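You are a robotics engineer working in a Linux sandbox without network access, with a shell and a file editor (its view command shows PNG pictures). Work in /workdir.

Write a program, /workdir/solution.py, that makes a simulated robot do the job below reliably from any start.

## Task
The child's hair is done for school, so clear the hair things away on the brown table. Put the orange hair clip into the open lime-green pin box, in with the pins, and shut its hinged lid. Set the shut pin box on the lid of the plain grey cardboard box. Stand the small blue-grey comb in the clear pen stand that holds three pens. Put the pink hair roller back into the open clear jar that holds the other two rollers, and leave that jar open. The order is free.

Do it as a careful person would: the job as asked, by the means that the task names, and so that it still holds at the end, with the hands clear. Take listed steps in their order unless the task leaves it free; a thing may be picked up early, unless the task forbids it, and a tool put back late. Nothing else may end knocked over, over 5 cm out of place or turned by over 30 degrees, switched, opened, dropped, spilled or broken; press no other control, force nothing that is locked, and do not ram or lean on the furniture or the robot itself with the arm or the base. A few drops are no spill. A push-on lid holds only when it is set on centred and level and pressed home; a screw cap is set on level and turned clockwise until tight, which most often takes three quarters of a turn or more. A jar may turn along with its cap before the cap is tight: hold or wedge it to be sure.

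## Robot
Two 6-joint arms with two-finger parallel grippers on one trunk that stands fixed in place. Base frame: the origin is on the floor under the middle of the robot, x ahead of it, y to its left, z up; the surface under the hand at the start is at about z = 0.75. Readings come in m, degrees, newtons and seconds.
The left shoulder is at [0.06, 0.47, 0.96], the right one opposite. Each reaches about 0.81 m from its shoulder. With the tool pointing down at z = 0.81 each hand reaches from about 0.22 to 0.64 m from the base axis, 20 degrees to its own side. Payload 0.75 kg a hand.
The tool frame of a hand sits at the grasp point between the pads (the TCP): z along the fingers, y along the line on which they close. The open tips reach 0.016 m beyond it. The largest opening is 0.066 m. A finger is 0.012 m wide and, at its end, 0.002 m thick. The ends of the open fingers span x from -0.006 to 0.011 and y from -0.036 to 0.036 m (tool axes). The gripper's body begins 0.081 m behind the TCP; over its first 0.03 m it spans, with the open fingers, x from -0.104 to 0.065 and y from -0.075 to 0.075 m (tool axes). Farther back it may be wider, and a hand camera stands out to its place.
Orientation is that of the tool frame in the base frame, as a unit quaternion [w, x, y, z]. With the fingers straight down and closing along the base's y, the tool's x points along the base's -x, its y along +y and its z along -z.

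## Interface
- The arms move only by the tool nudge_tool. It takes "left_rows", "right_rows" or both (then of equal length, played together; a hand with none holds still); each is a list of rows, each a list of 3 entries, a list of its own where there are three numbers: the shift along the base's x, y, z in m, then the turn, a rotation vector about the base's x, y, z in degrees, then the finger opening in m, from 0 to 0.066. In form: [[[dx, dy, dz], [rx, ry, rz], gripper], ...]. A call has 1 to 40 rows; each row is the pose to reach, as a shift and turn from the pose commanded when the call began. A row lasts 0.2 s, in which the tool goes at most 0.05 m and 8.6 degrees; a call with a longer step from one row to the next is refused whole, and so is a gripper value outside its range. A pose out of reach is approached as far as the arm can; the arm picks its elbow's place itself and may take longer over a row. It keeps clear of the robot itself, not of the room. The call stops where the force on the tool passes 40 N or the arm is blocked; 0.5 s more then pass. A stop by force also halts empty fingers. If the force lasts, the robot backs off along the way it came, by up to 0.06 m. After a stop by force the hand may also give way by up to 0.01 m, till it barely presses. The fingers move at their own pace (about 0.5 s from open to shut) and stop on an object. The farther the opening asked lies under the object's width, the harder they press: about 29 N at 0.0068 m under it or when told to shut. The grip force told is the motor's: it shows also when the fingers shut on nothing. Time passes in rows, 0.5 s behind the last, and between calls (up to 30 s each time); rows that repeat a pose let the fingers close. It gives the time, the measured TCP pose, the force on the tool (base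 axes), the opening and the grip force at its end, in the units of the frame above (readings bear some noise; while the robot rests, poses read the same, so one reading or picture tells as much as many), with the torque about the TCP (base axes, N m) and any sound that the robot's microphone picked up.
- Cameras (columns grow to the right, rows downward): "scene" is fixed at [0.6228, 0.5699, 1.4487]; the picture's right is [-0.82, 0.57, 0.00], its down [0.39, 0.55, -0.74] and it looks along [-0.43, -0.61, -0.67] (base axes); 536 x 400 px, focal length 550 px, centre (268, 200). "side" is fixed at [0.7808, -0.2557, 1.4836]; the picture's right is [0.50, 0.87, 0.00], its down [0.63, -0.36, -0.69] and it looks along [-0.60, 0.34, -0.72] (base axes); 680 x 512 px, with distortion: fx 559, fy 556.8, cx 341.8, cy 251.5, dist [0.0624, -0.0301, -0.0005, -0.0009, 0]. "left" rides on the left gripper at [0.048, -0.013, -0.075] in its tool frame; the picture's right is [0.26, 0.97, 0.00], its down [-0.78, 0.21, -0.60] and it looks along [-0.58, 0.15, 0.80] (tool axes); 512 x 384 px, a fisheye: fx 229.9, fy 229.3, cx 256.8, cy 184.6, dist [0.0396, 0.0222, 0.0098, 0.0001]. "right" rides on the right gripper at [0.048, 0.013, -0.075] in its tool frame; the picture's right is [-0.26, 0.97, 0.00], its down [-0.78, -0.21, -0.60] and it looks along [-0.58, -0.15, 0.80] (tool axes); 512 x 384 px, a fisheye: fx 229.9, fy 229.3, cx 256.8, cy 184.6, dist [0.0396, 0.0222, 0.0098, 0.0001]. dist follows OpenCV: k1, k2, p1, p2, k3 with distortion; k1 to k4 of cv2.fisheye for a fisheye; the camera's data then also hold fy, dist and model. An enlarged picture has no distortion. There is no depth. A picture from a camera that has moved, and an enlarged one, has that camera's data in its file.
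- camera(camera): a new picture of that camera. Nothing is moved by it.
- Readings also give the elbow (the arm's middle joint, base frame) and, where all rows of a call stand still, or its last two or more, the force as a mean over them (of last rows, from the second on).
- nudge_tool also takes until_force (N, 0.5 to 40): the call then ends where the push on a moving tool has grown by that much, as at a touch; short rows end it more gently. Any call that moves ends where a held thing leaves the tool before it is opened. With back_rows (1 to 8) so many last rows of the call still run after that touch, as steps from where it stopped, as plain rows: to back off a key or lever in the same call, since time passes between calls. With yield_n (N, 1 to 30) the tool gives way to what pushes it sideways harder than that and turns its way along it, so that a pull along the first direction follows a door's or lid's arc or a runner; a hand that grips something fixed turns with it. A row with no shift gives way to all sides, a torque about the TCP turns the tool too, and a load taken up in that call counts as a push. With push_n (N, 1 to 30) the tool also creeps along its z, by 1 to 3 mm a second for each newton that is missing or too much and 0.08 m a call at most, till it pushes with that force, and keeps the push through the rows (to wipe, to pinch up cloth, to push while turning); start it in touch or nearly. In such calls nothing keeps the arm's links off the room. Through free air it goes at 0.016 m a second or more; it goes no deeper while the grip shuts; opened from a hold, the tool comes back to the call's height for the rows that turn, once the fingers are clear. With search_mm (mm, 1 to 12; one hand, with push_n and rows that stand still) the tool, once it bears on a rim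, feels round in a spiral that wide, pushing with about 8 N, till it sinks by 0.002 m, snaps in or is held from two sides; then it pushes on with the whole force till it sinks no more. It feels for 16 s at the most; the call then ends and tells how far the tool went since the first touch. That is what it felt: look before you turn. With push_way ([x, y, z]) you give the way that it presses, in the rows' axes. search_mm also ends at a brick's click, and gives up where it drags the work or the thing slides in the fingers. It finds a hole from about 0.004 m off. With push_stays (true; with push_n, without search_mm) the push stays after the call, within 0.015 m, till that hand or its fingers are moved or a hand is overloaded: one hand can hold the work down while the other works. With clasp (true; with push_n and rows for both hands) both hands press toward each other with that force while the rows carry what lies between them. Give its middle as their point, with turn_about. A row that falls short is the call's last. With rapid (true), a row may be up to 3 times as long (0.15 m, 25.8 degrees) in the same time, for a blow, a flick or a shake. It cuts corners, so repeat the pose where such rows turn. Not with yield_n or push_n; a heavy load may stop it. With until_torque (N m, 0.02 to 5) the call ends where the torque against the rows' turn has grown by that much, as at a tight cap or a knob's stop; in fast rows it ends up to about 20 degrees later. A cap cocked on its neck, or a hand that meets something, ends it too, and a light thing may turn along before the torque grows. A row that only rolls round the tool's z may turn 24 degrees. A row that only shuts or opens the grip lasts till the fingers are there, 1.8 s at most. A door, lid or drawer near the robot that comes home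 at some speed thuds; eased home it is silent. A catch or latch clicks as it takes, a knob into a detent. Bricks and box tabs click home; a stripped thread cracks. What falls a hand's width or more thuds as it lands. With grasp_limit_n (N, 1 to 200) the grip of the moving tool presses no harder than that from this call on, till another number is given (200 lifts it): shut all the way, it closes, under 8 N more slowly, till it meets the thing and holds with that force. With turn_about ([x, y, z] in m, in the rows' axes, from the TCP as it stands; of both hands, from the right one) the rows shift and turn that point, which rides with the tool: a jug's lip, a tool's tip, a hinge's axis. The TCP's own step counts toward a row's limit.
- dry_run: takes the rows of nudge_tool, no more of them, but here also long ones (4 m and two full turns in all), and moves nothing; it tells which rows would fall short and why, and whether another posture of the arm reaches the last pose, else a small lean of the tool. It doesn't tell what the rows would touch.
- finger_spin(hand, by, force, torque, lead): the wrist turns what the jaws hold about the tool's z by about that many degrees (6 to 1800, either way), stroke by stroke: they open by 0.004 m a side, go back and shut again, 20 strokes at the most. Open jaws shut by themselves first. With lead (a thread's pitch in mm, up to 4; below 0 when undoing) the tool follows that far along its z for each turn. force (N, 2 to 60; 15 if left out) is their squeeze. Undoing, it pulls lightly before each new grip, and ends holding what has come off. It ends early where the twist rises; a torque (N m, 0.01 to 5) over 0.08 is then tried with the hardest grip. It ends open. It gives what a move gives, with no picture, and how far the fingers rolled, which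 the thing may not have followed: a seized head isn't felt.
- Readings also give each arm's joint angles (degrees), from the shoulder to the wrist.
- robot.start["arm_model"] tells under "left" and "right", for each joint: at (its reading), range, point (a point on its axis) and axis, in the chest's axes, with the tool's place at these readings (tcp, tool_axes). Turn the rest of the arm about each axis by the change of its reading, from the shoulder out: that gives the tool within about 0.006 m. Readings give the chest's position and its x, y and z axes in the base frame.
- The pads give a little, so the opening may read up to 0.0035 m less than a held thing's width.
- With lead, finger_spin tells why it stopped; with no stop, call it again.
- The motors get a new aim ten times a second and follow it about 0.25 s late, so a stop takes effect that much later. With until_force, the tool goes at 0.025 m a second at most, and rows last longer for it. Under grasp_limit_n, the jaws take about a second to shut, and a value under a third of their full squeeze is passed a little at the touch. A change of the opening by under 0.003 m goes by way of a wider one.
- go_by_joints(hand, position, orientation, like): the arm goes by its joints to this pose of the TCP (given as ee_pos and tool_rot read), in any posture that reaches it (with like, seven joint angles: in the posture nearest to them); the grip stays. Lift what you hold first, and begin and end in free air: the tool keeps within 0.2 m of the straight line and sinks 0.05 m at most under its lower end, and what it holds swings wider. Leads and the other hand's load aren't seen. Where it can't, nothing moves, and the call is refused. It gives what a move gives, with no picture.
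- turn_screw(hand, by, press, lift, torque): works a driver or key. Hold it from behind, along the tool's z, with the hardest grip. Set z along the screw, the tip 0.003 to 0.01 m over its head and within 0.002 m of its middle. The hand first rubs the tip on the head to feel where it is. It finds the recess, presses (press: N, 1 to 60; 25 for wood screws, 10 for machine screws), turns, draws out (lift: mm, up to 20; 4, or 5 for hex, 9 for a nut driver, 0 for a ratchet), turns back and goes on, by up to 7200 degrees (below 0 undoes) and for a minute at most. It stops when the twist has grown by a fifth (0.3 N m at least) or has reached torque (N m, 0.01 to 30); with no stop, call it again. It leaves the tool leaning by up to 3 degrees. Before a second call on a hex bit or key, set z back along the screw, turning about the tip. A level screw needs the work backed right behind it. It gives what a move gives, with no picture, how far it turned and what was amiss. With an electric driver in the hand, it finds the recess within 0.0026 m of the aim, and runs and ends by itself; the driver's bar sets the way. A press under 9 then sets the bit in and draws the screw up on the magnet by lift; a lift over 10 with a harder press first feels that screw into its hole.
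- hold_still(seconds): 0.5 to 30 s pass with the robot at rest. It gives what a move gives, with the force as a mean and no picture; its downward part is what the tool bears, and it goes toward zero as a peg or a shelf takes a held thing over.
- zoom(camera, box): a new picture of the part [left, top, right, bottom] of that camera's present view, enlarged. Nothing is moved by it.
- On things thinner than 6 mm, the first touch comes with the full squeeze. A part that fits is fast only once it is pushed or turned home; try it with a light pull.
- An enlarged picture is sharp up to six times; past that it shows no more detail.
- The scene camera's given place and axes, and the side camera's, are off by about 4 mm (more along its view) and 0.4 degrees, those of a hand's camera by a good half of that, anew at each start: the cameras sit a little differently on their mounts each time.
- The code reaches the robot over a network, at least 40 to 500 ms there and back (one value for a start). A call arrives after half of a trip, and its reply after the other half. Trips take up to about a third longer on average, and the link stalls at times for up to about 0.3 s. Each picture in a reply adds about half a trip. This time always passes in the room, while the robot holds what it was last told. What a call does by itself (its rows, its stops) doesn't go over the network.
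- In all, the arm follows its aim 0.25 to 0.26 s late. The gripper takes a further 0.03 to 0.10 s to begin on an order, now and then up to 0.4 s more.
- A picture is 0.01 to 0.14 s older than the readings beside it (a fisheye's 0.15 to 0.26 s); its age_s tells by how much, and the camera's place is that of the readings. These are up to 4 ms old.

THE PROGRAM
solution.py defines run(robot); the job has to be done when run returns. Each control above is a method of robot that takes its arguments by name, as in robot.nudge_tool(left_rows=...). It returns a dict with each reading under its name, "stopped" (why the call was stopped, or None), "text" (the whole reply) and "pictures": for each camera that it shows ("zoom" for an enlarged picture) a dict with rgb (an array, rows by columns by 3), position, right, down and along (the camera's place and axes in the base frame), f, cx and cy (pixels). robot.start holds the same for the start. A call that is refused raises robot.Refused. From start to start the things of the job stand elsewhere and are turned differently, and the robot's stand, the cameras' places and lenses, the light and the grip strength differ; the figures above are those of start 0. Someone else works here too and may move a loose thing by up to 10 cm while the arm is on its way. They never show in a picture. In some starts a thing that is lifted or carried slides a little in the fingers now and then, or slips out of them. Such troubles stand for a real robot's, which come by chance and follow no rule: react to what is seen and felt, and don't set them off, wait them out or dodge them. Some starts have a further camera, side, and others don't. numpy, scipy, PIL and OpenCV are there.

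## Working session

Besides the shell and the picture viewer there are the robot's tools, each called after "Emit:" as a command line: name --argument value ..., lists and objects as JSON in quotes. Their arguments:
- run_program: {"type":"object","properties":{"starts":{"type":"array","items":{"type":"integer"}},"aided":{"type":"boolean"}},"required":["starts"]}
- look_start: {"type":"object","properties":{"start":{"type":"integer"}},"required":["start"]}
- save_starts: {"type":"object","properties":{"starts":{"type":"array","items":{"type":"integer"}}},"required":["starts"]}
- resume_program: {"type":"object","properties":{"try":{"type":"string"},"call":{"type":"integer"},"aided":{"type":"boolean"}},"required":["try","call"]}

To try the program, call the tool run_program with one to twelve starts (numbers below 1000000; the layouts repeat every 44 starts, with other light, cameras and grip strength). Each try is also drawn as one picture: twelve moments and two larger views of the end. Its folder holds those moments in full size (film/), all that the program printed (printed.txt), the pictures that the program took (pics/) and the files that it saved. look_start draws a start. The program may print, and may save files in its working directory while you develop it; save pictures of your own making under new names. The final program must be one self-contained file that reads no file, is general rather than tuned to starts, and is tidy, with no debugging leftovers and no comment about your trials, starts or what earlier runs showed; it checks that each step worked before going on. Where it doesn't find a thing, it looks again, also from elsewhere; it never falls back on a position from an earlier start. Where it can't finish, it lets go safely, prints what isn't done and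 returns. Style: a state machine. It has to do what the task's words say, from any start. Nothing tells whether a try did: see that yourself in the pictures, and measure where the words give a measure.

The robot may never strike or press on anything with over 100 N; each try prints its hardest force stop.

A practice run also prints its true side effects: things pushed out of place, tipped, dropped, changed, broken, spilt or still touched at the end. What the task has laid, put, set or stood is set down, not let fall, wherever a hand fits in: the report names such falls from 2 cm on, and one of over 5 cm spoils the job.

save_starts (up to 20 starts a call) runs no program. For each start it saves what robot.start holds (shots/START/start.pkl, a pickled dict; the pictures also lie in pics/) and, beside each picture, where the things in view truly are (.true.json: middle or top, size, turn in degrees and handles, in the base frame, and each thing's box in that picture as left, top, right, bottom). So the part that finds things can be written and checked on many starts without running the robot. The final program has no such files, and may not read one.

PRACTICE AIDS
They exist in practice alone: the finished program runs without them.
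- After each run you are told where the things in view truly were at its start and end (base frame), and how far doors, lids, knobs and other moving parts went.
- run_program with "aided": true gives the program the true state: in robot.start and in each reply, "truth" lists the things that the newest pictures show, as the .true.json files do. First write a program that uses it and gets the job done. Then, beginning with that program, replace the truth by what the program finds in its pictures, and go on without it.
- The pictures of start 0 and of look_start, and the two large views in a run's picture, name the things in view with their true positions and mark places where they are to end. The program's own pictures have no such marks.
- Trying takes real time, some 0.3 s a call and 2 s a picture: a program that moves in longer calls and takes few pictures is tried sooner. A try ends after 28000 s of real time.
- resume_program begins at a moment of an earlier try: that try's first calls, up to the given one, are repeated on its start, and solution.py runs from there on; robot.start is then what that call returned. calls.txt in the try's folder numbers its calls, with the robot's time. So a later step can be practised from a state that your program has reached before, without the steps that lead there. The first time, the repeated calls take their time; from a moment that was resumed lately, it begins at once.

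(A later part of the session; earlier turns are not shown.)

```bash
cd /workdir; cat src/80_job.py
```

```text
# ---------------------------------------------------------------- the job

# Each step with the step that must be done before it, and its words.
STEPS = {"roller": (None, "put the roller into the jar"), "comb": (None, "stand the comb in the pen stand"),
         "clip": (None, "put the clip into the pin box"), "lid": ("clip", "shut the pin box"),
         "pin box": ("lid", "set the pin box on the grey box")}

# Where the left hand looks over the table from, as x, y and heading, in turn for each survey; the right one mirrors it.
LOOKOUTS = ([(0.28, 0.08, -15), (0.51, 0.28, -90), (0.4, 0.24, -105)],
            [(0.4, 0.12, -45), (0.48, 0.2, -90), (0.28, 0.28, -105)])
PARKED = (0.28, 0.47, 0)
# The costs up to which a plan is easy and from which it is hard.
EASY, HARD = 8.0, 14.0
MOST_TRIES, MOST_TROUBLES, MOST_SEARCHES = 14, 16, 6
# An open lid swings back by this factor, and no harm done, if a finger brushes it.
LID_GIVE = 1.08

# What is in the hand: the opening that holds it, and where in the hand its model fits the pictures.
Held = namedtuple("Held", "opening look")


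def lookout(arm, x, y, heading):
    side = np.sign(arm.shoulder[1])
    return Pose([x, side * y, 1.0], turn(2, side * heading * RAD) @ DOWNWARD)


class Job:
    """The state machine: each state is a method that gives the next state."""

    def __init__(self, robot):
        self.robot, self.scene = robot, Scene()
        self.arms = [Arm(robot, name) for name in ("left", "right")]
        self.done, self.tries = set(), Counter()
        self.step = self.name = self.holder = self.plan = self.held = None
        self.start_afresh()
        self.scene.table.add(self.fixed_view(robot.start["pictures"]["scene"]))

    # Looking.

    def start_afresh(self):
        """Goes by the cameras' and arms' readings alone, with an empty map of the table."""
        self.eye = View(self.robot.start["pictures"]["scene"]).pose
        self.calibrated, self.scene.table = False, TableMap()
        for arm in self.arms:
            arm.errors, arm.error_cov = arm.first_guess

    def picture(self, camera):
        return self.robot.camera(camera=camera)["pictures"][camera]

    def fixed_view(self, picture):
        view = View(picture).at(self.eye)
        for arm in self.arms:
            arm.hide_in(view)
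        self.hide_load(view)
        return view

    def hide_load(self, view):
        if self.held:
            view.hide(self.arm.pose.apply((self.load()[:, None] + grid(*[[-0.002, 0.002]] * 3)).reshape(-1, 3)))

    def look(self):
        view = View(self.picture(self.arm.name))
        view.located = self.arm.locate(view, self.scene.table)
        return view

    def tour(self, spots):
        """Looks down on the table from these spots and adds the pictures that match to its map; gives those."""
        self.arm.open()
        views = []
        for spot in spots:
            self.travel(lookout(self.arm, *spot))
            view = self.look()
            if view.located:
                self.scene.table.add(view)
                views.append(view)
        if not views or not self.arm.is_plausible():
            self.start_afresh()
            raise Trouble(f"the {self.arm.name} hand's pictures don't match the table")
        return views

    def calibrate(self, overview, tours):
        """Fits all pictures at once to each other and to their cameras' readings, which makes the map true to scale."""
        views, along = [overview, *itertools.chain(*tours.values())], np.r_[overview.pose.R[:, 2], 0, 0, 0]
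        expected, spreads = [overview.pose], [pose_spread(0.004, 0.4) + 0.005 ** 2 * np.outer(along, along)]
        guesses = {arm: arm.unlearn(own) for arm, own in tours.items()}
        for arm, (poses, H, noise) in guesses.items():
            expected += poses
            spreads.append(H @ arm.error_cov @ H.T + noise)
        self.scene.table.adjust(views, expected, block_diag(*spreads))
        for arm, (poses, H, noise) in guesses.items():
            miss = np.concatenate([pose.step_to(view.pose) for pose, view in zip(poses, tours[arm])])
            arm.errors, arm.error_cov = kalman(arm.errors, arm.error_cov, H, miss, noise)
        if not all(arm.is_plausible() for arm in self.arms):
            self.start_afresh()
            raise Trouble("the pictures of the table don't fit together")
        self.eye, self.calibrated, self.scene.table = overview.pose, True, TableMap()
        for view in views:
            self.scene.table.add(view)

    def inspect(self, name):
        """Close views of a thing from two sides."""
        target = self.scene.pose(name).p * [1, 1, 0] + self.scene.body(name)[:, 2].max() * UP
        points, headings = self.scene.points(), (-60 * RAD, 60 * RAD)
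        choices = {arm: [vantage(arm, target, 0.075, heading, points) for heading in headings] for arm in self.arms}
        self.use(min(self.arms, key=lambda arm: sum(c for c, _ in choices[arm]) - 0.5 * (arm is self.arm)))
        views = []
        for cost, hand in sorted(choices[self.arm], key=lambda c: norm(self.arm.joints_for(c[1]) - self.arm.q)):
            if np.isfinite(cost):
                self.travel(hand)
                self.arm.open()
                views.append(self.look())
        if not views:
            raise Trouble(f"no hand can look at the {name}")
        return views

    def peek(self, name, view):
        """Steps aside to where the fingers and their load hide least of the thing, and looks from there."""
        arm, body = self.arm, self.scene.body(name)[None]
        shifts = grid(*[np.arange(-0.09, 0.1, 0.03)] * 2, [0.01, 0.04])
        hands = arm.pose.shifted(shifts)
        shown = np.array([view.at(hand @ arm.lens_pose()).sample(view.cue(View.shown), body).mean() for hand in hands])
        joints = arm.joints_for(hands)
        able = (arm.slack(joints) > 0) & (clearance(hands, arm.opening, self.load(), self.obstacles()) > 0.015)
        if able.any():
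            self.travel(hands[np.where(able, shown - 1.5 * norm(shifts) - 0.2 * strain(joints), -np.inf).argmax()])
        view = self.look()
        self.hide_load(view)
        return view

    def has_moved(self, name, view):
        """Finds a thing again in this view, with the scene camera's help if need be; tells whether it was moved."""
        before = self.scene.pose(name)
        if not (self.scene.follow(name, [view])
                or self.scene.follow(name, [view, self.fixed_view(self.picture("scene"))])):
            raise Trouble(f"the {name} is no longer where it was")
        step = before.step_to(self.scene.pose(name))
        return norm(step[:3]) > 0.005 or norm(step[3:]) > 6 * RAD

    def sight_load(self, view, spread):
        """Where in the hand the picture shows the load, if it may have slid by so much between the pads."""
        hand = self.arm.pose
        thing = hand @ self.held.look
        shape = shape_of(self.name, thing)
        modes = pivoting(thing, hand, [0.002, 0.0004, 0.002], [1, 4 if shape.solids else 1, 1]) * spread
        seen = fit([view], shape, thing, modes, self.scene.things[self.name].angle)
        return seen._replace(pose=hand.inv() @ seen.pose)

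    def check_hold(self, view):
        """Makes sure that the thing is still held, notes how it sits, and tells whether that is as before."""
        if abs(self.arm.opening - self.held.opening) > 0.004 or self.arm.opening < 0.001:
            raise Trouble(f"the {self.name} has slipped")
        steady, *slid = (self.sight_load(view, spread) for spread in (0.15, 1, 3))
        seen = best_of(slid)
        if seen.quality < max(1.3 * steady.quality, steady.quality + 0.08, CONVINCING[self.name]):
            return True
        self.plan = self.plan._replace(grasp=self.plan.grasp @ self.held.look @ seen.pose.inv())
        self.held = self.held._replace(look=seen.pose)
        return False

    # Moving.

    def load(self):
        """Points on what the hand carries, in its frame."""
        if not self.held:
            return np.zeros((1, 3))
        return self.plan.grasp.inv().apply(SHAPES[self.name].body(self.scene.things[self.name].angle)[::3])

    def obstacles(self):
        return self.scene.points(self.name if self.held else None)

    def travel(self, hand):
        terms = self.arm, hand, self.load(), self.obstacles()
        path = low_route(*terms, self.scene.table) if self.held else None
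        self.arm.follow(route(*terms, CARRYING_PACE if self.held else PACE) if path is None else path)

    def park(self):
        if norm(self.arm.pose.p - lookout(self.arm, *PARKED).p) > 0.04:
            self.travel(lookout(self.arm, *PARKED))

    def use(self, arm):
        if arm is not self.arm:
            self.park()
            self.arm = arm

    def lower(self, hand, rise, until_touch=False):
        """Comes in along the rise in ever shorter moves, and backs out if something is in the way."""
        distance = (self.arm.pose.p - hand.p) @ unit(rise)
        for left in (0.08, 0.06, 0.04, 0.024, 0.012, 0.004, 0)[:-1 if until_touch else None]:
            if left < distance - 0.007:
                goal = hand.shifted(left * unit(rise))
                self.arm.move(goal, 0.006)
                if (self.arm.pose.p - goal.p) @ unit(rise) > 0.008:
                    self.arm.move(hand.shifted(rise))
                    raise Trouble("something is in the hand's way")
        if until_touch and not self.arm.touch_down(hand.shifted(0.004 * UP), 0.022):
            raise Trouble("nothing is felt under the hand")
        if not until_touch and self.arm.pose.p[2] > hand.p[2] + 0.0025:
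            self.arm.move(hand, touching=True)

    def pass_rim(self):
        """Takes the roller past the jar's rim nearer the middle, and only then over to its spot."""
        inwards = 0.6 * (self.scene.pose("jar").p - self.plan.place.p) * [1, 1, 0]
        self.arm.move(self.above_place().shifted(inwards))
        self.arm.move(self.above_place().shifted(inwards - 0.028 * UP), 0.006)
        self.arm.move(self.above_place().shifted(-0.035 * UP), 0.004, within=0.0015)

    def let_go(self, play, rise):
        """Opens the fingers by the play and draws back along the rise."""
        self.arm.ease()
        pose = self.arm.pose @ self.plan.grasp.inv()
        if not self.holder:
            pose = standing(*pose.apply(SHAPES[self.name].solids[0]).mean(0)[:2], self.plan.place.yaw)
        self.scene.things[self.name] = self.scene.things[self.name]._replace(pose=pose)
        width, self.held = self.held.opening, None
        self.arm.release(width + 0.001 + play, unit(rise))
        self.arm.move(self.arm.pose.shifted(0.5 * rise), 0.004)
        self.arm.move(self.arm.pose.shifted(0.6 * rise))

    # Planning.

    def places(self, name):
        pose, points = self.scene.pose(HOLDERS[name]), self.scene.points(name)
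        if name == "roller":
            return places_in_jar(pose, points)
        if name == "comb":
            return places_in_stand(pose, points)
        if name == "clip":
            return places_in_box(pose, self.scene.pose(name), points)
        return places_on_grey_box(pose)

    def stopovers(self, name, arms, hands, costs):
        """Places on the table that these hand poses reach, the cheaper the easier it is to go on from there."""
        poses, own = self.scene.free_spots(name)
        own = own + 2 * norm(poses.p - self.scene.pose(name).p)
        onward, points = grasps_of(name, Sighting(standing(0, 0), 0.0, 1.0)), self.scene.points(name)
        placing = [placing_costs(arm, onward, self.places(name), points).min(1) for arm in self.arms]
        ahead = cost_by_pose(self.arms, onward.hands, onward.costs + np.array(placing), poses)
        turns = ROLLER_TURNS if name == "roller" else Pose()[None]
        reach = np.min([cost_by_pose(arms, hands, costs, poses @ either_way_up) for either_way_up in turns[:2]], 0)
        best = np.argsort(own + np.minimum(ahead, 20) + reach)[:24]
        ahead = [min((picking_costs(arm, onward, poses[i], points) + cost).min()
                     for arm, cost in zip(self.arms, placing)) for i in best]
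        if self.scene.could_spill(name):
            ahead = np.add(ahead, [self.plan_lid(poses[i]).cost + self.hindrance(poses[i]) for i in best])
        return varied(poses[best].shifted(0.0005 * UP), own[best] + np.minimum(ahead, 100), RISE, 0.009, turns)

    def plan_carrying(self, name, direct=True):
        """The best way to carry a thing, and its holder if it goes straight there and not over the table first."""
        pose, others = self.scene.pose(name), self.scene.points(name)
        grasps, around = grasps_of(name, self.scene.things[name]), np.vstack([others, self.scene.body(name, LID_GIVE)])
        terms = around, others, self.scene.could_spill(name)
        plan = best_plan(self.arms, grasps, pose, self.places(name), *terms) if direct else NO_PLAN
        if plan.cost > EASY:
            picking = [picking_costs(arm, grasps, pose, around) for arm in self.arms]
            stop = best_plan(self.arms, grasps, pose, self.stopovers(name, self.arms, grasps.hands, picking), *terms)
            if stop.cost + 3 < min(plan.cost, 100):
                return stop._replace(cost=stop.cost + 3), None
            if np.isinf(picking).all() and name != "roller" and not self.scene.could_spill(name):
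                shifts = grid(*[np.arange(-0.08, 0.081, 0.02)] * 2, [0])
                shifts = shifts[self.scene.table.covers((pose.p + shifts)[:, :2], 0.04)]
                drag = plan_dragging(self.arms, name, self.scene.things[name], shifts, others)
                return drag._replace(cost=drag.cost + HARD), None
        return plan, HOLDERS[name]

    def plan_lid(self, pose):
        box = self.scene.things["pin box"]._replace(pose=pose)
        return plan_shutting(self.arms, box, self.scene.points("pin box", "clip"))

    def least_picking_cost(self, name, seen, points):
        return min(picking_costs(arm, grasps_of(name, seen), seen.pose, points).min() for arm in self.arms)

    def hindrance(self, box):
        """How much harder the clip is to take with the open pin box at this pose."""
        if "clip" not in self.scene.things:
            return 0.0
        clip, others = self.scene.things["clip"], self.scene.points("pin box", "clip")
        crowded = np.vstack([others, box.apply(SHAPES["pin box"].body(self.scene.things["pin box"].angle))])
        free, hindered = (min(self.least_picking_cost("clip", clip, points), 100) for points in (others, crowded))
        return hindered - free

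    def plan_step(self, step):
        """Gives the thing to handle next for this step, the plan and its holder; the open box is moved only in need."""
        if step in ("roller", "comb", "pin box"):
            return step, *self.plan_carrying(step)
        box, others = self.scene.pose("pin box"), self.scene.points("pin box", "clip", "roller")
        shutting = self.plan_lid(box)
        choice = ("pin box", shutting, None) if step == "lid" else ("clip", *self.plan_carrying("clip"))
        taking = self.least_picking_cost("pin box", Sighting(box, 0.0, 1.0), others)
        hardest = max(choice[1].cost, shutting.cost, taking)
        bearable = np.inf if self.tries["open box"] else EASY if self.tries[step] > 2 else HARD
        if hardest < bearable or self.tries["open box"] > 2:
            return choice
        nearer = ("pin box", *self.plan_carrying("pin box", direct=False))
        return nearer if nearer[1].cost < hardest + 2 else choice

    def plan_placing(self, inertia=1):
        """Chooses the place anew for the grip as it is, on the table if need be; gives the fingers' play there."""
        arm, grasp, hands = self.arm, self.plan.grasp, self.plan.grasp[None]
        grasps = Grasps(hands, np.zeros(1), None, np.array([self.held.opening + 0.001]))
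        while True:
            places = self.places(self.name) if self.holder else self.stopovers(self.name, [arm], hands, [np.zeros(1)])
            joints = arm.joints_for(places.poses @ grasp)
            swing = np.abs(joints - arm.joints_for(self.plan.place @ grasp)).max(-1)
            costs = placing_costs(arm, grasps, places, self.obstacles())[0] + inertia * np.minimum(swing, 1.5)
            if self.scene.could_spill(self.name):
                costs += sway_cost(arm, arm.q, joints, grasp)
            if np.isfinite(costs).any():
                self.plan = self.plan._replace(place=places.poses[costs.argmin()], rise=places.rises[costs.argmin()])
                return places.play
            if not self.holder:
                raise Trouble(f"there is no place to set the {self.name} down")
            self.holder = None

    def above_place(self):
        return (self.plan.place @ self.plan.grasp).shifted(self.plan.rise)

    # The states.

    def survey(self):
        """Looks over the whole table, from other places each time, and finds the things."""
        scene = self.scene
        self.tries["survey"] += 1
        for self.arm in sorted(self.arms, key=lambda arm: arm is not self.arm):
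            self.park()
        overview, tours = self.fixed_view(self.picture("scene")), {}
        scene.table.add(overview)
        for self.arm in self.arms[::-1]:
            tours[self.arm] = self.tour(LOOKOUTS[(self.tries["survey"] - 1) % len(LOOKOUTS)] + [PARKED])
        if not self.calibrated:
            self.calibrate(overview, tours)
        views = [overview, *itertools.chain(*tours.values())]
        for name in CONVINCING:
            if name not in self.done and not (name in scene.things and scene.follow(name, views)):
                scene.contents.pop(name, None)
                scene.find(name, views, may_lie=name == "roller" and (self.tries[name] > 0 or self.tries["survey"] > 2))
        if "pin box" in scene.things and scene.things["pin box"].angle > AJAR:
            self.done.discard("lid")
        scene.map_clutter(views)
        if "stand" in scene.things and "stand" not in scene.contents:
            scene.study_stand(views)
            close = self.inspect("stand")
            scene.follow("stand", views + close)
            scene.study_stand(views + close)
        if "jar" in scene.things and "roller" not in self.done and scene.study_jar(views) != 2:
            scene.study_jar(self.inspect("jar"))
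        for name, holder in HOLDERS.items():
            if self.tries[name] and name not in self.done and holder in scene.things and not scene.is_apart(name, 1.4):
                self.check_stowed(name)
        return self.choose

    def choose(self):
        """Takes the first open step that is easy, or else the least hard."""
        steps = [step for step, (before, _) in STEPS.items()
                 if step not in self.done and before in self.done | {None} and self.tries[step] < MOST_TRIES]
        choices = []
        for step in steps:
            needed = {"pin box"} if step == "lid" else {step, HOLDERS[step]}
            if needed <= set(self.scene.things):
                choices.append((step, *self.plan_step(step)))
                if choices[-1][2].cost < HARD:
                    break
        choices = [choice for choice in choices if np.isfinite(choice[2].cost)]
        self.tries["search"] = 0 if choices else self.tries["search"] + 1
        if not choices:
            if steps and self.tries["search"] < MOST_SEARCHES:
                raise Trouble("no way is seen to " + " or to ".join(STEPS[step][1] for step in steps))
            return self.finish
        self.step, self.name, self.plan, self.holder = min(choices, key=lambda choice: choice[2].cost)
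        self.tries[self.step] += 1
        self.use(self.plan.arm)
        return getattr(self, self.plan.state)

    def pick(self):
        """Comes down on the thing, looking twice on the way, and takes it."""
        arm, name, scene, plan = self.arm, self.name, self.scene, self.plan

        def hand():
            return scene.pose(name) @ plan.grasp

        above = hand().shifted(RISE)
        hovers = above.shifted(np.array([-above.R[:, 2], UP, 0.5 * UP, 0 * UP]) * STAND_OFF)
        joints = arm.joints_for(hovers)
        able = ((arm.slack(joints) > 0) & (np.abs(joints - joints[-1]).max(-1) < 1)
                & (hand_gap(hovers, FULLY_OPEN, scene.points()) > 0.012))
        arm.grip(FULLY_OPEN if able.any() else plan.opening)
        self.travel(hovers[able.argmax() if able.any() else -1])
        if self.has_moved(name, self.look()):
            return self.choose
        arm.grip(plan.opening)
        arm.move(hand().shifted(RISE + 0.015 * UP))
        arm.move(hand().shifted(RISE), 0.006)
        if self.has_moved(name, self.look()):
            arm.follow(arm.raised(arm.q, 0.03))
            return self.choose
        if name == "pin box":
            arm.move(hand().shifted((TABLE + SHUT_HEIGHT + 0.004 - hand().p[2]) * UP), 0.004, within=0.0012)
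        flat = scene.body(name)[:, 2].max() < TABLE + 0.01
        self.lower(hand(), RISE, until_touch=flat)
        if arm.pose.p[2] > hand().p[2] + 0.006:
            raise Trouble(f"the fingers don't get down to the {name}")
        if flat:
            arm.ease()
        width = arm.take()
        if not max(0.6 * plan.width - 0.002, 0.0008) < width < plan.width + 0.005:
            arm.grip(plan.opening)
            raise Trouble(f"the fingers did not close on the {name}")
        view = self.look()
        seen = scene.refit(name, [view], scene.things[name], 0.6)
        if seen.quality > CONVINCING[name]:
            scene.things[name] = seen
        self.plan = self.plan._replace(grasp=scene.pose(name).inv() @ arm.pose)
        self.held = Held(width, self.plan.grasp.inv())
        self.held = self.held._replace(look=self.sight_load(view, 1).pose)
        self.tries["holding"] = 0
        self.tries["open box"] += scene.could_spill(name)
        arm.move(arm.pose.shifted(RISE), 0.006)
        return self.deliver

    def deliver(self):
        """Carries the thing above its place, looks until all is as planned, lowers it and lets go."""
        arm, scene, grasp, just_seen = self.arm, self.scene, self.plan.grasp, False
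        self.check_hold(self.look())
        if not self.tries["holding"] and norm(self.plan.grasp.p - grasp.p) > 0.012:
            return self.set_down
        play = self.plan_placing()
        for inertia in 2 ** np.arange(8):
            if norm(arm.pose.step_to(self.above_place()) * [1, 1, 1, 0.1, 0.1, 0.1]) > 0.02:
                self.travel(self.above_place().shifted(0.012 * UP))
            arm.move(self.above_place(), 0.006)
            view = self.look()
            steady = self.check_hold(view)
            self.hide_load(view)
            if self.holder and not scene.confirm(self.holder, view) and not just_seen:
                view, steady = self.peek(self.holder, view), False
                just_seen = not self.has_moved(self.holder, view)
                if self.holder == "jar":
                    scene.study_jar([view])
            if self.holder or not steady:
                play = self.plan_placing(inertia)
            if steady and norm(arm.pose.step_to(self.above_place()) * [1, 1, 0.5, 0.05, 0.05, 0.05]) < 0.005:
                break
        else:
            raise Trouble(f"the {self.name} can't be lined up with its place")
        if self.holder == "jar":
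            self.pass_rim()
        self.lower(self.plan.place @ self.plan.grasp, self.plan.rise, until_touch=self.holder in (None, "grey box"))
        self.let_go(play, self.plan.rise)
        return self.verify

    def shut(self):
        """Swings the lid over with the closed fingertips, so slowly that the box stays put, and presses it home."""
        arm = self.arm
        arm.open()
        self.travel(self.plan.place.shifted(2 * RISE))
        if self.has_moved("pin box", self.look()):
            return self.choose
        box = self.scene.things["pin box"]
        sweep = Pose(box.pose.apply(lid_sweep(box.angle)), self.plan.place.R)
        arm.grip(0.002)
        self.lower(sweep[0], 2 * RISE)
        arm.clicked = False
        arm.follow(arm.joints_for(sweep[1:-4]))
        for depth in (-0.002, 0.003, 0.007, 0.012, 0.018):
            if not arm.clicked:
                arm.move(sweep[-1].shifted(-depth * UP), 0.003, touching=True)
        arm.move(sweep[-1].shifted(RISE))
        self.scene.things["pin box"] = box._replace(angle=0.0)
        return self.verify

    def drag(self):
        """Presses lightly on a thing that no grasp reaches, and slides it to where one does."""
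        arm, scene, plan = self.arm, self.scene, self.plan
        arm.grip(0.002)
        self.travel((scene.pose(self.name) @ plan.grasp).shifted(plan.rise))
        if self.has_moved(self.name, self.look()):
            return self.choose
        self.lower(scene.pose(self.name) @ plan.grasp, plan.rise, until_touch=True)
        way = np.linspace(0, plan.place.p - scene.pose(self.name).p, 25)
        arm.follow(arm.joints_for(arm.pose.shifted(way - 0.002 * UP)), touching=True)
        arm.move(arm.pose.shifted(plan.rise), 0.006)
        scene.things[self.name] = scene.things[self.name]._replace(pose=plan.place)
        return self.verify

    def check_stowed(self, name):
        views = self.inspect(HOLDERS[name])
        if name != "pin box":
            self.scene.follow(HOLDERS[name], views)
        if self.scene.is_stowed(name, views):
            self.done.add(name)
            self.scene.stow(name)
        elif name in ("roller", "comb") and not self.scene.is_apart(name):
            self.scene.things.pop(name, None)
        return name in self.done

    def verify(self):
        """Looks whether the thing just handled is as it should be."""
        if self.holder:
            if not self.check_stowed(self.name):
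                raise Trouble(f"the {self.name} is not seen in its place")
        elif not self.scene.follow(self.name, self.inspect(self.name)):
            raise Trouble(f"the {self.name} is not where it was left")
        elif self.plan.state == "shut" and self.scene.things["pin box"].angle < AJAR:
            self.scene.latched = self.plan.arm.clicked or self.tries["lid"] > 2
            if self.scene.latched:
                self.scene.things["pin box"] = self.scene.things["pin box"]._replace(angle=0.0)
                self.done.add("lid")
        return self.choose

    def recover(self):
        """With a load, tries its holder once more and then the table; with none, starts again from a fresh look."""
        self.tries["trouble"] += 1
        if self.held and self.arm.grip(0) < max(0.4 * self.held.opening, 0.001):
            self.held = None
        if not self.held:
            self.arm.follow(self.arm.raised(self.arm.q, 0.04))
            return self.survey if self.tries["trouble"] < MOST_TROUBLES else self.finish
        self.tries["holding"] += 1
        self.held = self.held._replace(opening=self.arm.opening)
        if self.tries["holding"] > 1:
            self.holder = None
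        return self.deliver if self.tries["holding"] < 4 else self.set_down

    def set_down(self):
        """Lowers a load that is badly held or has nowhere to go straight down, until it rests on something."""
        try:
            self.arm.touch_down(self.arm.pose, self.arm.pose.p[2] - TABLE + 0.01)
        finally:
            self.let_go(0.009, RISE)
        return self.survey

    def finish(self):
        self.park()


def run(robot):
    job = Job(robot)
    state = job.survey
    while state and job.tries["trouble"] < 2 * MOST_TROUBLES:
        try:
            state = state()
        except (Trouble, robot.Refused, ValueError, cv2.error) as trouble:
            print(f"Trouble: {trouble}")
            state = job.recover
    for step, (_, words) in STEPS.items():
        if step not in job.done:
            print(f"Not done: {words}")
```

```bash
cd /workdir; cat src/40_things.py src/50_sight.py
```

```text
# ---------------------------------------------------------------- the things: their shapes and how they look

def outline(length, width, radius, z):
    """A level rounded rectangle, centred, its length along x."""
    angles = (np.arange(4)[:, None] + np.linspace(0, 1, 5)).ravel() * np.pi / 2
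    corners = np.repeat([[1, 1], [-1, 1], [-1, -1], [1, -1]], 5, 0) * [length / 2 - radius, width / 2 - radius]
    return np.c_[corners + radius * np.c_[np.cos(angles), np.sin(angles)], np.full(20, z)]


def circle(radius, z):
    return outline(2 * radius, 2 * radius, radius, z)


def prism(length, width, radius, low, high):
    return np.vstack([outline(length, width, radius, z) for z in (low, high)])


def walls(solid, spacing=0.004):
    """Points on a prism's walls, closest together under its top."""
    loops = [np.vstack([loop, loop[:1]]) for loop in np.split(solid, 2)]
    run = np.r_[0, np.cumsum(norm(np.diff(loops[1], axis=0)) + 1e-9)]
    low, high = (np.stack([np.interp(np.arange(0, run[-1], spacing), run, c) for c in loop.T], -1) for loop in loops)
    shares = np.linspace(0, 1, 2 + int(norm(high[0] - low[0]) / 0.014))[:, None, None] ** 1.3
    return (high + shares * (low - high)).reshape(-1, 3)


def block(solid, spacing=0.004):
    """Points on a prism's walls and top."""
    top = solid[20:]
    inner = [walls(np.tile(top.mean(0) + (top - top.mean(0)) * k, (2, 1)), 2 * spacing) for k in (0.7, 0.35)]
    return np.unique(np.vstack([walls(solid, spacing), *inner]), axis=0)


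def greenness(view):
    r, g, b = view.relative().transpose(2, 0, 1)
    return np.clip(np.minimum(g - b, 2.5 * (g - r) + 0.3) - 0.12, 0, None) * max(view.wood[1] / 110, 1)


def orangeness(view):
    """Brightness counts too, since orange washes out to a pale yellow in strong light."""
    light, rg, gb = view.cue(View.tones)
    return 2 * np.clip(np.minimum(gb + 0.4 * np.clip(light, -0.3, 0.6) - 0.1, 2 * (rg + 0.3)), 0, 0.5)


def warmth(view):
    r, g, b = view.relative().transpose(2, 0, 1)
    return 0.6 * (2.3 * r - g - b) + 1.5 * view.cue(orangeness)


def blueness(view):
    """White counts against it, since glare is bluer than wood too."""
    light, rg, gb = view.cue(View.tones)
    glare = np.clip(light - 0.3, 0, 1) + np.clip(blur(np.float32(view.rgb[..., 1]), 0.6) - 170, 0, None) / 57
    return 5 * np.clip(np.minimum(-gb, -1.5 * rg), -0.1, 0.5) - glare


def deep_blue(view):
    _, rg, gb = view.cue(View.tones)
    return (gb < -0.2) & (rg < -0.19)


def pinkness(view):
    """Pale pink only: a deep or dark pink doesn't count."""
    light, rg, gb = view.cue(View.tones)
    return 0.5 * light + 4 * np.clip(np.min([0.5 * light, 0.05 - gb, gb + 0.45, 0.1 - rg, 2 * (rg + 0.35)], 0), 0, 0.25)


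def paleness(view):
    light, rg, _ = view.cue(View.tones)
    return light + 2 * np.clip(-rg, 0, 0.3)


def brightness(view):
    return view.cue(View.tones)[0]


def haze(view):
    light, rg, _ = view.cue(View.tones)
    return light + 8 * np.clip(-rg, -0.1, 0.25)


class Shape:
    """A thing's model, with its origin under its middle.

    The cue is high on the thing and low around it. Solids are convex and known by their silhouettes; rims are
    level loops, with the sign of the cue's step from outside to inside; a lid is solids that swing on the hinge.
    The body is points on its surface.
    It looks the same after a turn by 1 / turns of a circle; 0 stands for a round thing.
    """

    def __init__(self, cue, solids=(), rims=(), body=None, turns=2, lid=()):
        self.cue, self.solids, self.rims, self.turns, self.lid = cue, list(solids), list(rims), turns, lid
        self.points = walls(solids[0]) if body is None else body
        self.girth = np.ptp(self.points[:, :2], axis=0).min() / 2

    def parts(self, angle):
        return self.solids + [swung(part, angle) for part in self.lid] + [rim for rim, _ in self.rims]

    def body(self, angle=0.0):
        return np.vstack([self.points, swung(LID_BODY, angle)]) if self.lid else self.points


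def swung(points, angle):
    """Points of the pin box's lid, given from its hinge, with the lid open by the angle."""
    return Pose(HINGE, turn(0, -angle)).apply(points)


HINGE = np.array([0, 0.030, 0.02])
BOX_HEIGHT, BOX_FLOOR, SHUT_HEIGHT, AJAR = 0.02, 0.004, 0.0267, 5 * RAD
BOX = prism(0.0625, 0.0557, 0.0078, 0, BOX_HEIGHT)
LID = prism(0.064, 0.057, 0.0078, 0.001, 0.0067) - [0, 0.0306, 0]
TAB = prism(0.018, 0.007, 0.0005, 0.001, 0.0035) - [0, 0.061, 0]
BARREL = prism(0.04, 0.004, 0.0005, -0.002, 0.002)
LID_BODY = np.vstack([block(LID), walls(TAB, 0.002), grid([-0.005, 0, 0.005], [-0.06], [-0.006, -0.002])])
CLIP_JAW = np.array([[x, side * y, z] for side in (1, -1)
                     for x, y, z in ((-0.0245, 0.0066, 0.012), (0, 0.0066, 0.0075), (0.025, 0.0055, 0.0025))])
COMB_LENGTH, COMB_WIDTH, COMB_THICKNESS = 0.0977, 0.0288, 0.003
GREY_BOX_HEIGHT = 0.063
ROLLER_RADIUS, ROLLER_HEIGHT = 0.011, 0.06
ROLLER = prism(0.022, 0.022, ROLLER_RADIUS, 0, ROLLER_HEIGHT)
RING = [(circle(0.0114, ROLLER_HEIGHT), 1), (circle(0.008, ROLLER_HEIGHT), -1)]
JAR_HEIGHT, JAR_FLOOR = 0.089, 0.004
STAND_SIDE, STAND_HEIGHT, STAND_FLOOR = 0.0687, 0.077, 0.003
DIVIDERS = [prism(0.002, 0.064, 0, STAND_FLOOR, 0.07) + [0.003, 0, 0],
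            prism(0.035, 0.002, 0, STAND_FLOOR, 0.07) + [-0.0145, 0.0155, 0]]

# The red, the orange and the lilac pen: how well a colour fits, and from what height up it has that colour.
PEN_LENGTH, PEN_RADIUS = 0.133, 0.0042
PEN_COLOURS = ((lambda rg, gb: 2 * np.minimum(rg - 0.3, 1 - 4 * gb), 0.088),
               (lambda rg, gb: 5 * np.minimum(rg + 0.05, gb), 0.088),
               (lambda rg, gb: 14 * np.min([-gb - 0.05, rg - gb + 0.04, 0.1 - rg], 0), 0.0))

SHAPES = {
    "pin box": Shape(greenness, [BOX], turns=1, lid=[LID, TAB, BARREL],
                     body=np.vstack([walls(BOX), walls(prism(0.0575, 0.051, 0.0055, 0.01, BOX_HEIGHT), 0.003)])),
    "clip": Shape(warmth, [np.vstack([outline(0.05, 0.0115, 0.0005, 0), CLIP_JAW])], turns=1,
                  body=walls(prism(0.05, 0.012, 0.0005, 0, 0.008), 0.003)),
    "comb": Shape(blueness, [prism(COMB_LENGTH, COMB_WIDTH, 0.001, 0, COMB_THICKNESS)]),
    "grey box": Shape(paleness, rims=[(outline(0.092, 0.072, 0.001, GREY_BOX_HEIGHT), 1)],
                      body=block(prism(0.092, 0.072, 0.001, 0, GREY_BOX_HEIGHT), 0.008)),
    "roller": Shape(pinkness, [ROLLER], turns=0, body=walls(ROLLER, 0.003)),
    "lying roller": Shape(pinkness, rims=[(outline(ROLLER_HEIGHT, 0.024, 0.001, ROLLER_RADIUS), 1)], body=ROLLER),
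    "ring": Shape(brightness, rims=RING, turns=0, body=walls(ROLLER, 0.003)),
    "other ring": Shape(brightness, rims=[(rim * [1, 1, 0], sign) for rim, sign in RING], turns=0, body=ROLLER),
    "jar": Shape(haze, [np.vstack([circle(0.0335, 0), circle(0.0325, 0.088)])], turns=0,
                 body=np.vstack([walls(prism(0.067, 0.067, 0.0335, 0, JAR_HEIGHT), 0.008),
                                 walls(prism(0.061, 0.061, 0.0305, 0.08, JAR_HEIGHT), 0.003)])),
    "stand": Shape(haze, [prism(STAND_SIDE, STAND_SIDE, 0.003, 0, STAND_HEIGHT)], turns=4,
                   body=np.vstack([walls(prism(STAND_SIDE, STAND_SIDE, 0.003, 0, STAND_HEIGHT), 0.008),
                                   walls(prism(0.0637, 0.0637, 0.001, 0.075, STAND_HEIGHT), 0.003)])),
    "dividers": Shape(haze, DIVIDERS, turns=1, body=np.vstack([walls(d, 0.003) for d in DIVIDERS])),
}


# ---------------------------------------------------------------- finding things in pictures

Sighting = namedtuple("Sighting", "pose angle quality")


def on_table(shift, twist):
    """The ways, one a row, in which a standing thing's pose may be off."""
    return np.array([[shift, 0, 0, 0, 0, 0], [0, shift, 0, 0, 0, 0], [0, 0, 0, 0, 0, twist]])


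def pivoting(thing, pivot, shifts, turns):
    """The ways in which a thing may be off: shifted along the pivot's axes, or turned about them by some degrees."""
    spins = pivot.R.T * np.array(turns)[:, None] * RAD
    return np.vstack([np.c_[pivot.R.T * np.array(shifts)[:, None], 0 * spins],
                      np.c_[np.cross(spins, thing.p - pivot.p), spins]])


def edge_probes(view, shape, parts):
    """Points along the edges that the view shows: two corners each, the share between them, and a sign."""
    probes, first = [], 0
    signs = [1] * (len(parts) - len(shape.rims)) + [sign for _, sign in shape.rims]
    pixels = [np.float32(view.project(part)) for part in parts]
    rings = [cv2.convexHull(px, returnPoints=False).ravel() for px in pixels]
    for index, (part, px, ring, sign) in enumerate(zip(parts, pixels, rings, signs)):
        ends = np.roll(ring, -1)
        run = np.r_[0, np.cumsum(norm(px[ends] - px[ring]) + 1e-3)]
        count = max(int(norm(np.ptp(part, axis=0)) / 0.0013), 32)
        at = np.interp((np.arange(count) + 0.5) / count * run[-1], run, np.arange(len(run)))
        a, b, share = ring[at.astype(int)], ends[at.astype(int)], at % 1
        free, spots = np.ones(count, bool), px[a] + share[:, None] * (px[b] - px[a])
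        for other in (pixels[k][rings[k]] for k in range(len(parts)) if shape.lid and k != index):
            outward = unit(np.roll(other, -1, 0) - other)[:, ::-1] * [1, -1]
            free[1:] &= ((spots[1:, None] - other) * outward).sum(-1).max(1) > 1
        probes.append(np.c_[first + a, first + b, share, np.full(count, sign)][free])
        first += len(part)
    a, b, share, sign = np.vstack(probes).T
    return a.astype(int), b.astype(int), share[:, None], sign[:, None]


def edge_profiles(view, shape, parts, moved, reach, width):
    """How edge-like the picture is across each probe, and how far each of the moved models shifts the probe."""
    a, b, share, sign = edge_probes(view, shape, parts)
    corners = np.vstack(parts)
    along = unit(corners[b] - corners[a])
    points = corners[a] + share * (corners[b] - corners[a])
    px = view.project(points)
    tangent = unit(view.project(points + 1e-4 * along) - px)
    normal = tangent[:, ::-1] * [1, -1]
    scale = view.f[0] / np.median(norm(points - view.pose.p))
    span, sigma = int(2 * reach * scale) + 12, max(2 * width * scale, 1.2)
    across = px[:, None] + normal[:, None] * np.arange(-span, span + 1)[:, None] / 2
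    lines = [np.float32(np.clip(across + k * tangent[:, None], -1e4, 1e4)) for k in (-1.3, 0, 1.3)]
    values = np.mean([cv2.remap(view.cue(shape.cue), line, None, cv2.INTER_LINEAR) for line in lines], 0)
    shown = cv2.remap(view.cue(View.shown), lines[1], None, cv2.INTER_NEAREST)
    step = -np.gradient(gaussian_filter1d(values, sigma, axis=1), axis=1) * 2.5 * sigma * sign
    shown = minimum_filter1d(shown, 2 * int(sigma) + 3, axis=1)
    response = np.where(step > 0, 1, 0.3) * step / (np.abs(step) + 0.4) * shown
    shifts = ((view.project(moved[:, a] + share * (moved[:, b] - moved[:, a])) - px) * normal).sum(-1) * 2
    return response, shown[:, span], shifts, min(scale / 1500, 1)


def fit(views, shape, pose, modes, angle=0.0, sweep=0.0):
    """The pose near the given one, within about two of each mode, at which the model's edges meet the pictures'."""
    random = np.random.default_rng(0)
    count, at = len(modes) + 1, np.zeros(len(modes) + 1)

    def placed(x):
        return [pose.nudged(x[:-1] @ modes).apply(part) for part in shape.parts(angle + x[-1] * sweep)]

    quality, scale = 0.0, 1.0
    while True:
        parts = placed(at)
        moved = np.array([np.vstack(placed(at + 0.01 * e)) for e in np.eye(count)])
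        reach = 100 * scale * norm(norm(moved - np.vstack(parts)).T).max()
        looks = [edge_profiles(v, shape, parts, moved, 2.5 * reach, 0.15 * reach) for v in views]
        seen = max(sum(weight * shown.sum() for _, shown, _, weight in looks),
                   0.5 * sum(weight * len(shown) for _, shown, _, weight in looks))

        def rate(steps):
            total = 0
            for response, _, shifts, weight in looks:
                rows, columns = response.shape
                index = np.clip(100 * np.float32(steps) @ np.float32(shifts) + columns / 2, 0, columns - 1)
                total = total + weight * response[np.arange(rows), index.astype(np.int32)].sum(1)
            return total / seen - 0.002 * ((at + steps) ** 2).sum(1)

        steps = np.vstack([np.zeros(count), random.uniform(-2, 2, (250 * count, count)) * scale])
        for keep, spread in ((12, 0.3), (6, 0.12), (3, 0.05)):
            steps = steps[np.argsort(-rate(steps))[:keep]]
            noise = random.normal(size=(300, count)) * spread * scale
            steps = np.vstack([steps, np.repeat(steps, 300 // keep, 0) + noise])
        rating = rate(steps)
        at, quality = at + steps[np.argsort(-rating)[:8]].mean(0), rating.max()
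        if reach < 0.002:
            return Sighting(pose.nudged(at[:-1] @ modes), angle + at[-1] * sweep, quality)
        scale *= 0.3


def peaks(scores, count, apart):
    """Row and column of the highest scores that lie so many cells apart."""
    scores = scores.copy()
    for _ in range(count):
        i, j = np.unravel_index(scores.argmax(), scores.shape)
        cv2.circle(scores, (int(j), int(i)), apart, -1, -1)
        yield i, j


def candidates(views, shape, count, near, span, z=TABLE):
    """The likeliest standing poses of a thing, from matching its outlines to the pictures laid on their levels."""
    cell = 0.001 if shape.rims is RING else 0.002
    xs, ys = (np.arange(a, b, cell) for a, b in zip(near[:2] - span - 0.012, near[:2] + span + 0.012))
    loops = shape.rims + [(solid[:20] * [1, 1, 0] + level * UP, 1) for solid in shape.solids
                          for level in {0, round(solid[20:, 2].mean(), 3)}]
    layers = []
    for loop, _ in loops:
        points = grid(xs, ys, [z + loop[0, 2]]).reshape(len(xs), len(ys), 3)
        slopes, seen = 0, 0.5
        for view in views:
            shown = cv2.erode(view.sample(view.cue(View.shown), points), np.ones((5, 5)))
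            step = np.array(np.gradient(blur(view.sample(view.cue(shape.cue), points), 0.8))) * 3
            slopes, seen = slopes + shown * step / (np.hypot(*step) + 0.4), seen + shown
        layers.append(np.float32(slopes / np.sqrt(seen * np.maximum(seen, 0.5 + 0.6 * len(views)))))
    half = int(max(norm(loop[:, :2]).max() for loop, _ in loops) / cell) + 4
    yaws = np.arange(0, 2 * np.pi / max(shape.turns, 2), 7.5 * RAD) if shape.turns else [0.0]
    scores = np.zeros((len(yaws), len(xs), len(ys)), np.float32)
    for score, yaw in zip(scores, yaws):
        for layer, (loop, sign) in zip(layers, loops):
            corners = ((loop @ turn(2, yaw).T)[:, 1::-1] / cell + half) * 16
            inside = cv2.fillConvexPoly(np.zeros((2 * half + 1,) * 2, np.uint8), np.int32(corners), 255, cv2.LINE_8, 4)
            kernels = np.float32(np.gradient(blur(np.float32(inside), 0.8)))
            kernels *= sign / np.hypot(*kernels).sum() / len(loops)
            score += sum(cv2.filter2D(g, -1, k, borderType=cv2.BORDER_CONSTANT) for g, k in zip(layer, kernels))
    return [Sighting(standing(xs[i], ys[j], yaws[scores[:, i, j].argmax()], z), 0.0, float(scores[:, i, j].max()))
            for i, j in peaks(scores.max(0), count, max(int(0.012 / cell), half // 2))]


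def strength(views, cue, points):
    """How strongly the views that show each of a 2-d array of points agree on the cue there."""
    shown = np.array([view.sample(view.cue(View.shown), points) for view in views])
    values = np.array([view.sample(view.cue(cue), points) for view in views])
    return (np.clip(values, 0, 0.5) * shown).sum(0) / np.maximum(shown.sum(0), min(len(views), 2))


def find_pens(views, stand):
    """The pens in the stand, as pairs of ends in its frame: thin leaning lines that end in a cap of their colour."""
    cell, half = 0.0015, 50
    across, levels = cell * np.arange(-half, half + 1), np.linspace(0.03, 0.108, 14)
    steps = np.round(4.8 * turn(2, np.arange(8) * np.pi / 8)[:, :2, 0]).astype(int)
    votes = np.zeros((len(levels), len(across), len(across), len(PEN_COLOURS)), np.float32)
    for layer, level in zip(votes, levels):
        points, seen = stand.apply(grid(across, across, [level])).reshape(len(across), -1, 3), 0.2
        for view in views:
            light, rg, gb = (blur(view.sample(c, points), 0.8) for c in view.cue(View.tones))
            colour = np.dstack([light, 3 * rg, 3 * gb])
            ridge = np.sqrt(np.max([((colour - np.roll(colour, s, (0, 1))) * (colour - np.roll(colour, -s, (0, 1))))
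                                    .sum(-1).clip(0) for s in steps], 0))
            like = np.dstack([ridge / (ridge + 0.3) * (np.clip(likeness(rg, gb), 0, 1) if level > start else 1)
                              for likeness, start in PEN_COLOURS])
            weight = view.sample(view.cue(View.shown), points) * min(view.f[0] / norm(view.pose.p - stand.p) / 1000, 1)
            layer += weight[..., None] * np.log(0.1 + like)
            seen = seen + weight[..., None]
        layer[:] = blur(np.exp((layer - 0.4) / seen), 0.8) * (3 if level > 0.088 else 1)

    def crossing(level):
        return ends[:, :2] + (level - STAND_FLOOR) / (levels[-1] - STAND_FLOOR) * (ends[:, 2:] - ends[:, :2])

    ends, pens = grid(*[np.arange(-0.029, 0.03, 0.003)] * 2, *[np.arange(-0.06, 0.061, 0.002)] * 2), []
    ends = ends[np.abs(crossing(STAND_HEIGHT)).max(-1) < STAND_SIDE / 2 - 0.003]
    scores = sum(layer[tuple(np.int32(np.round(crossing(level) / cell + half)).T)]
                 for layer, level in zip(votes, levels))
    for score in scores.T:
        foot, top = (np.r_[crossing(z)[score > 0.97 * score.max()].mean(0), z] for z in (STAND_FLOOR, levels[-1]))
        pens.append((foot, foot + PEN_LENGTH * unit(top - foot)))
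    return pens
```

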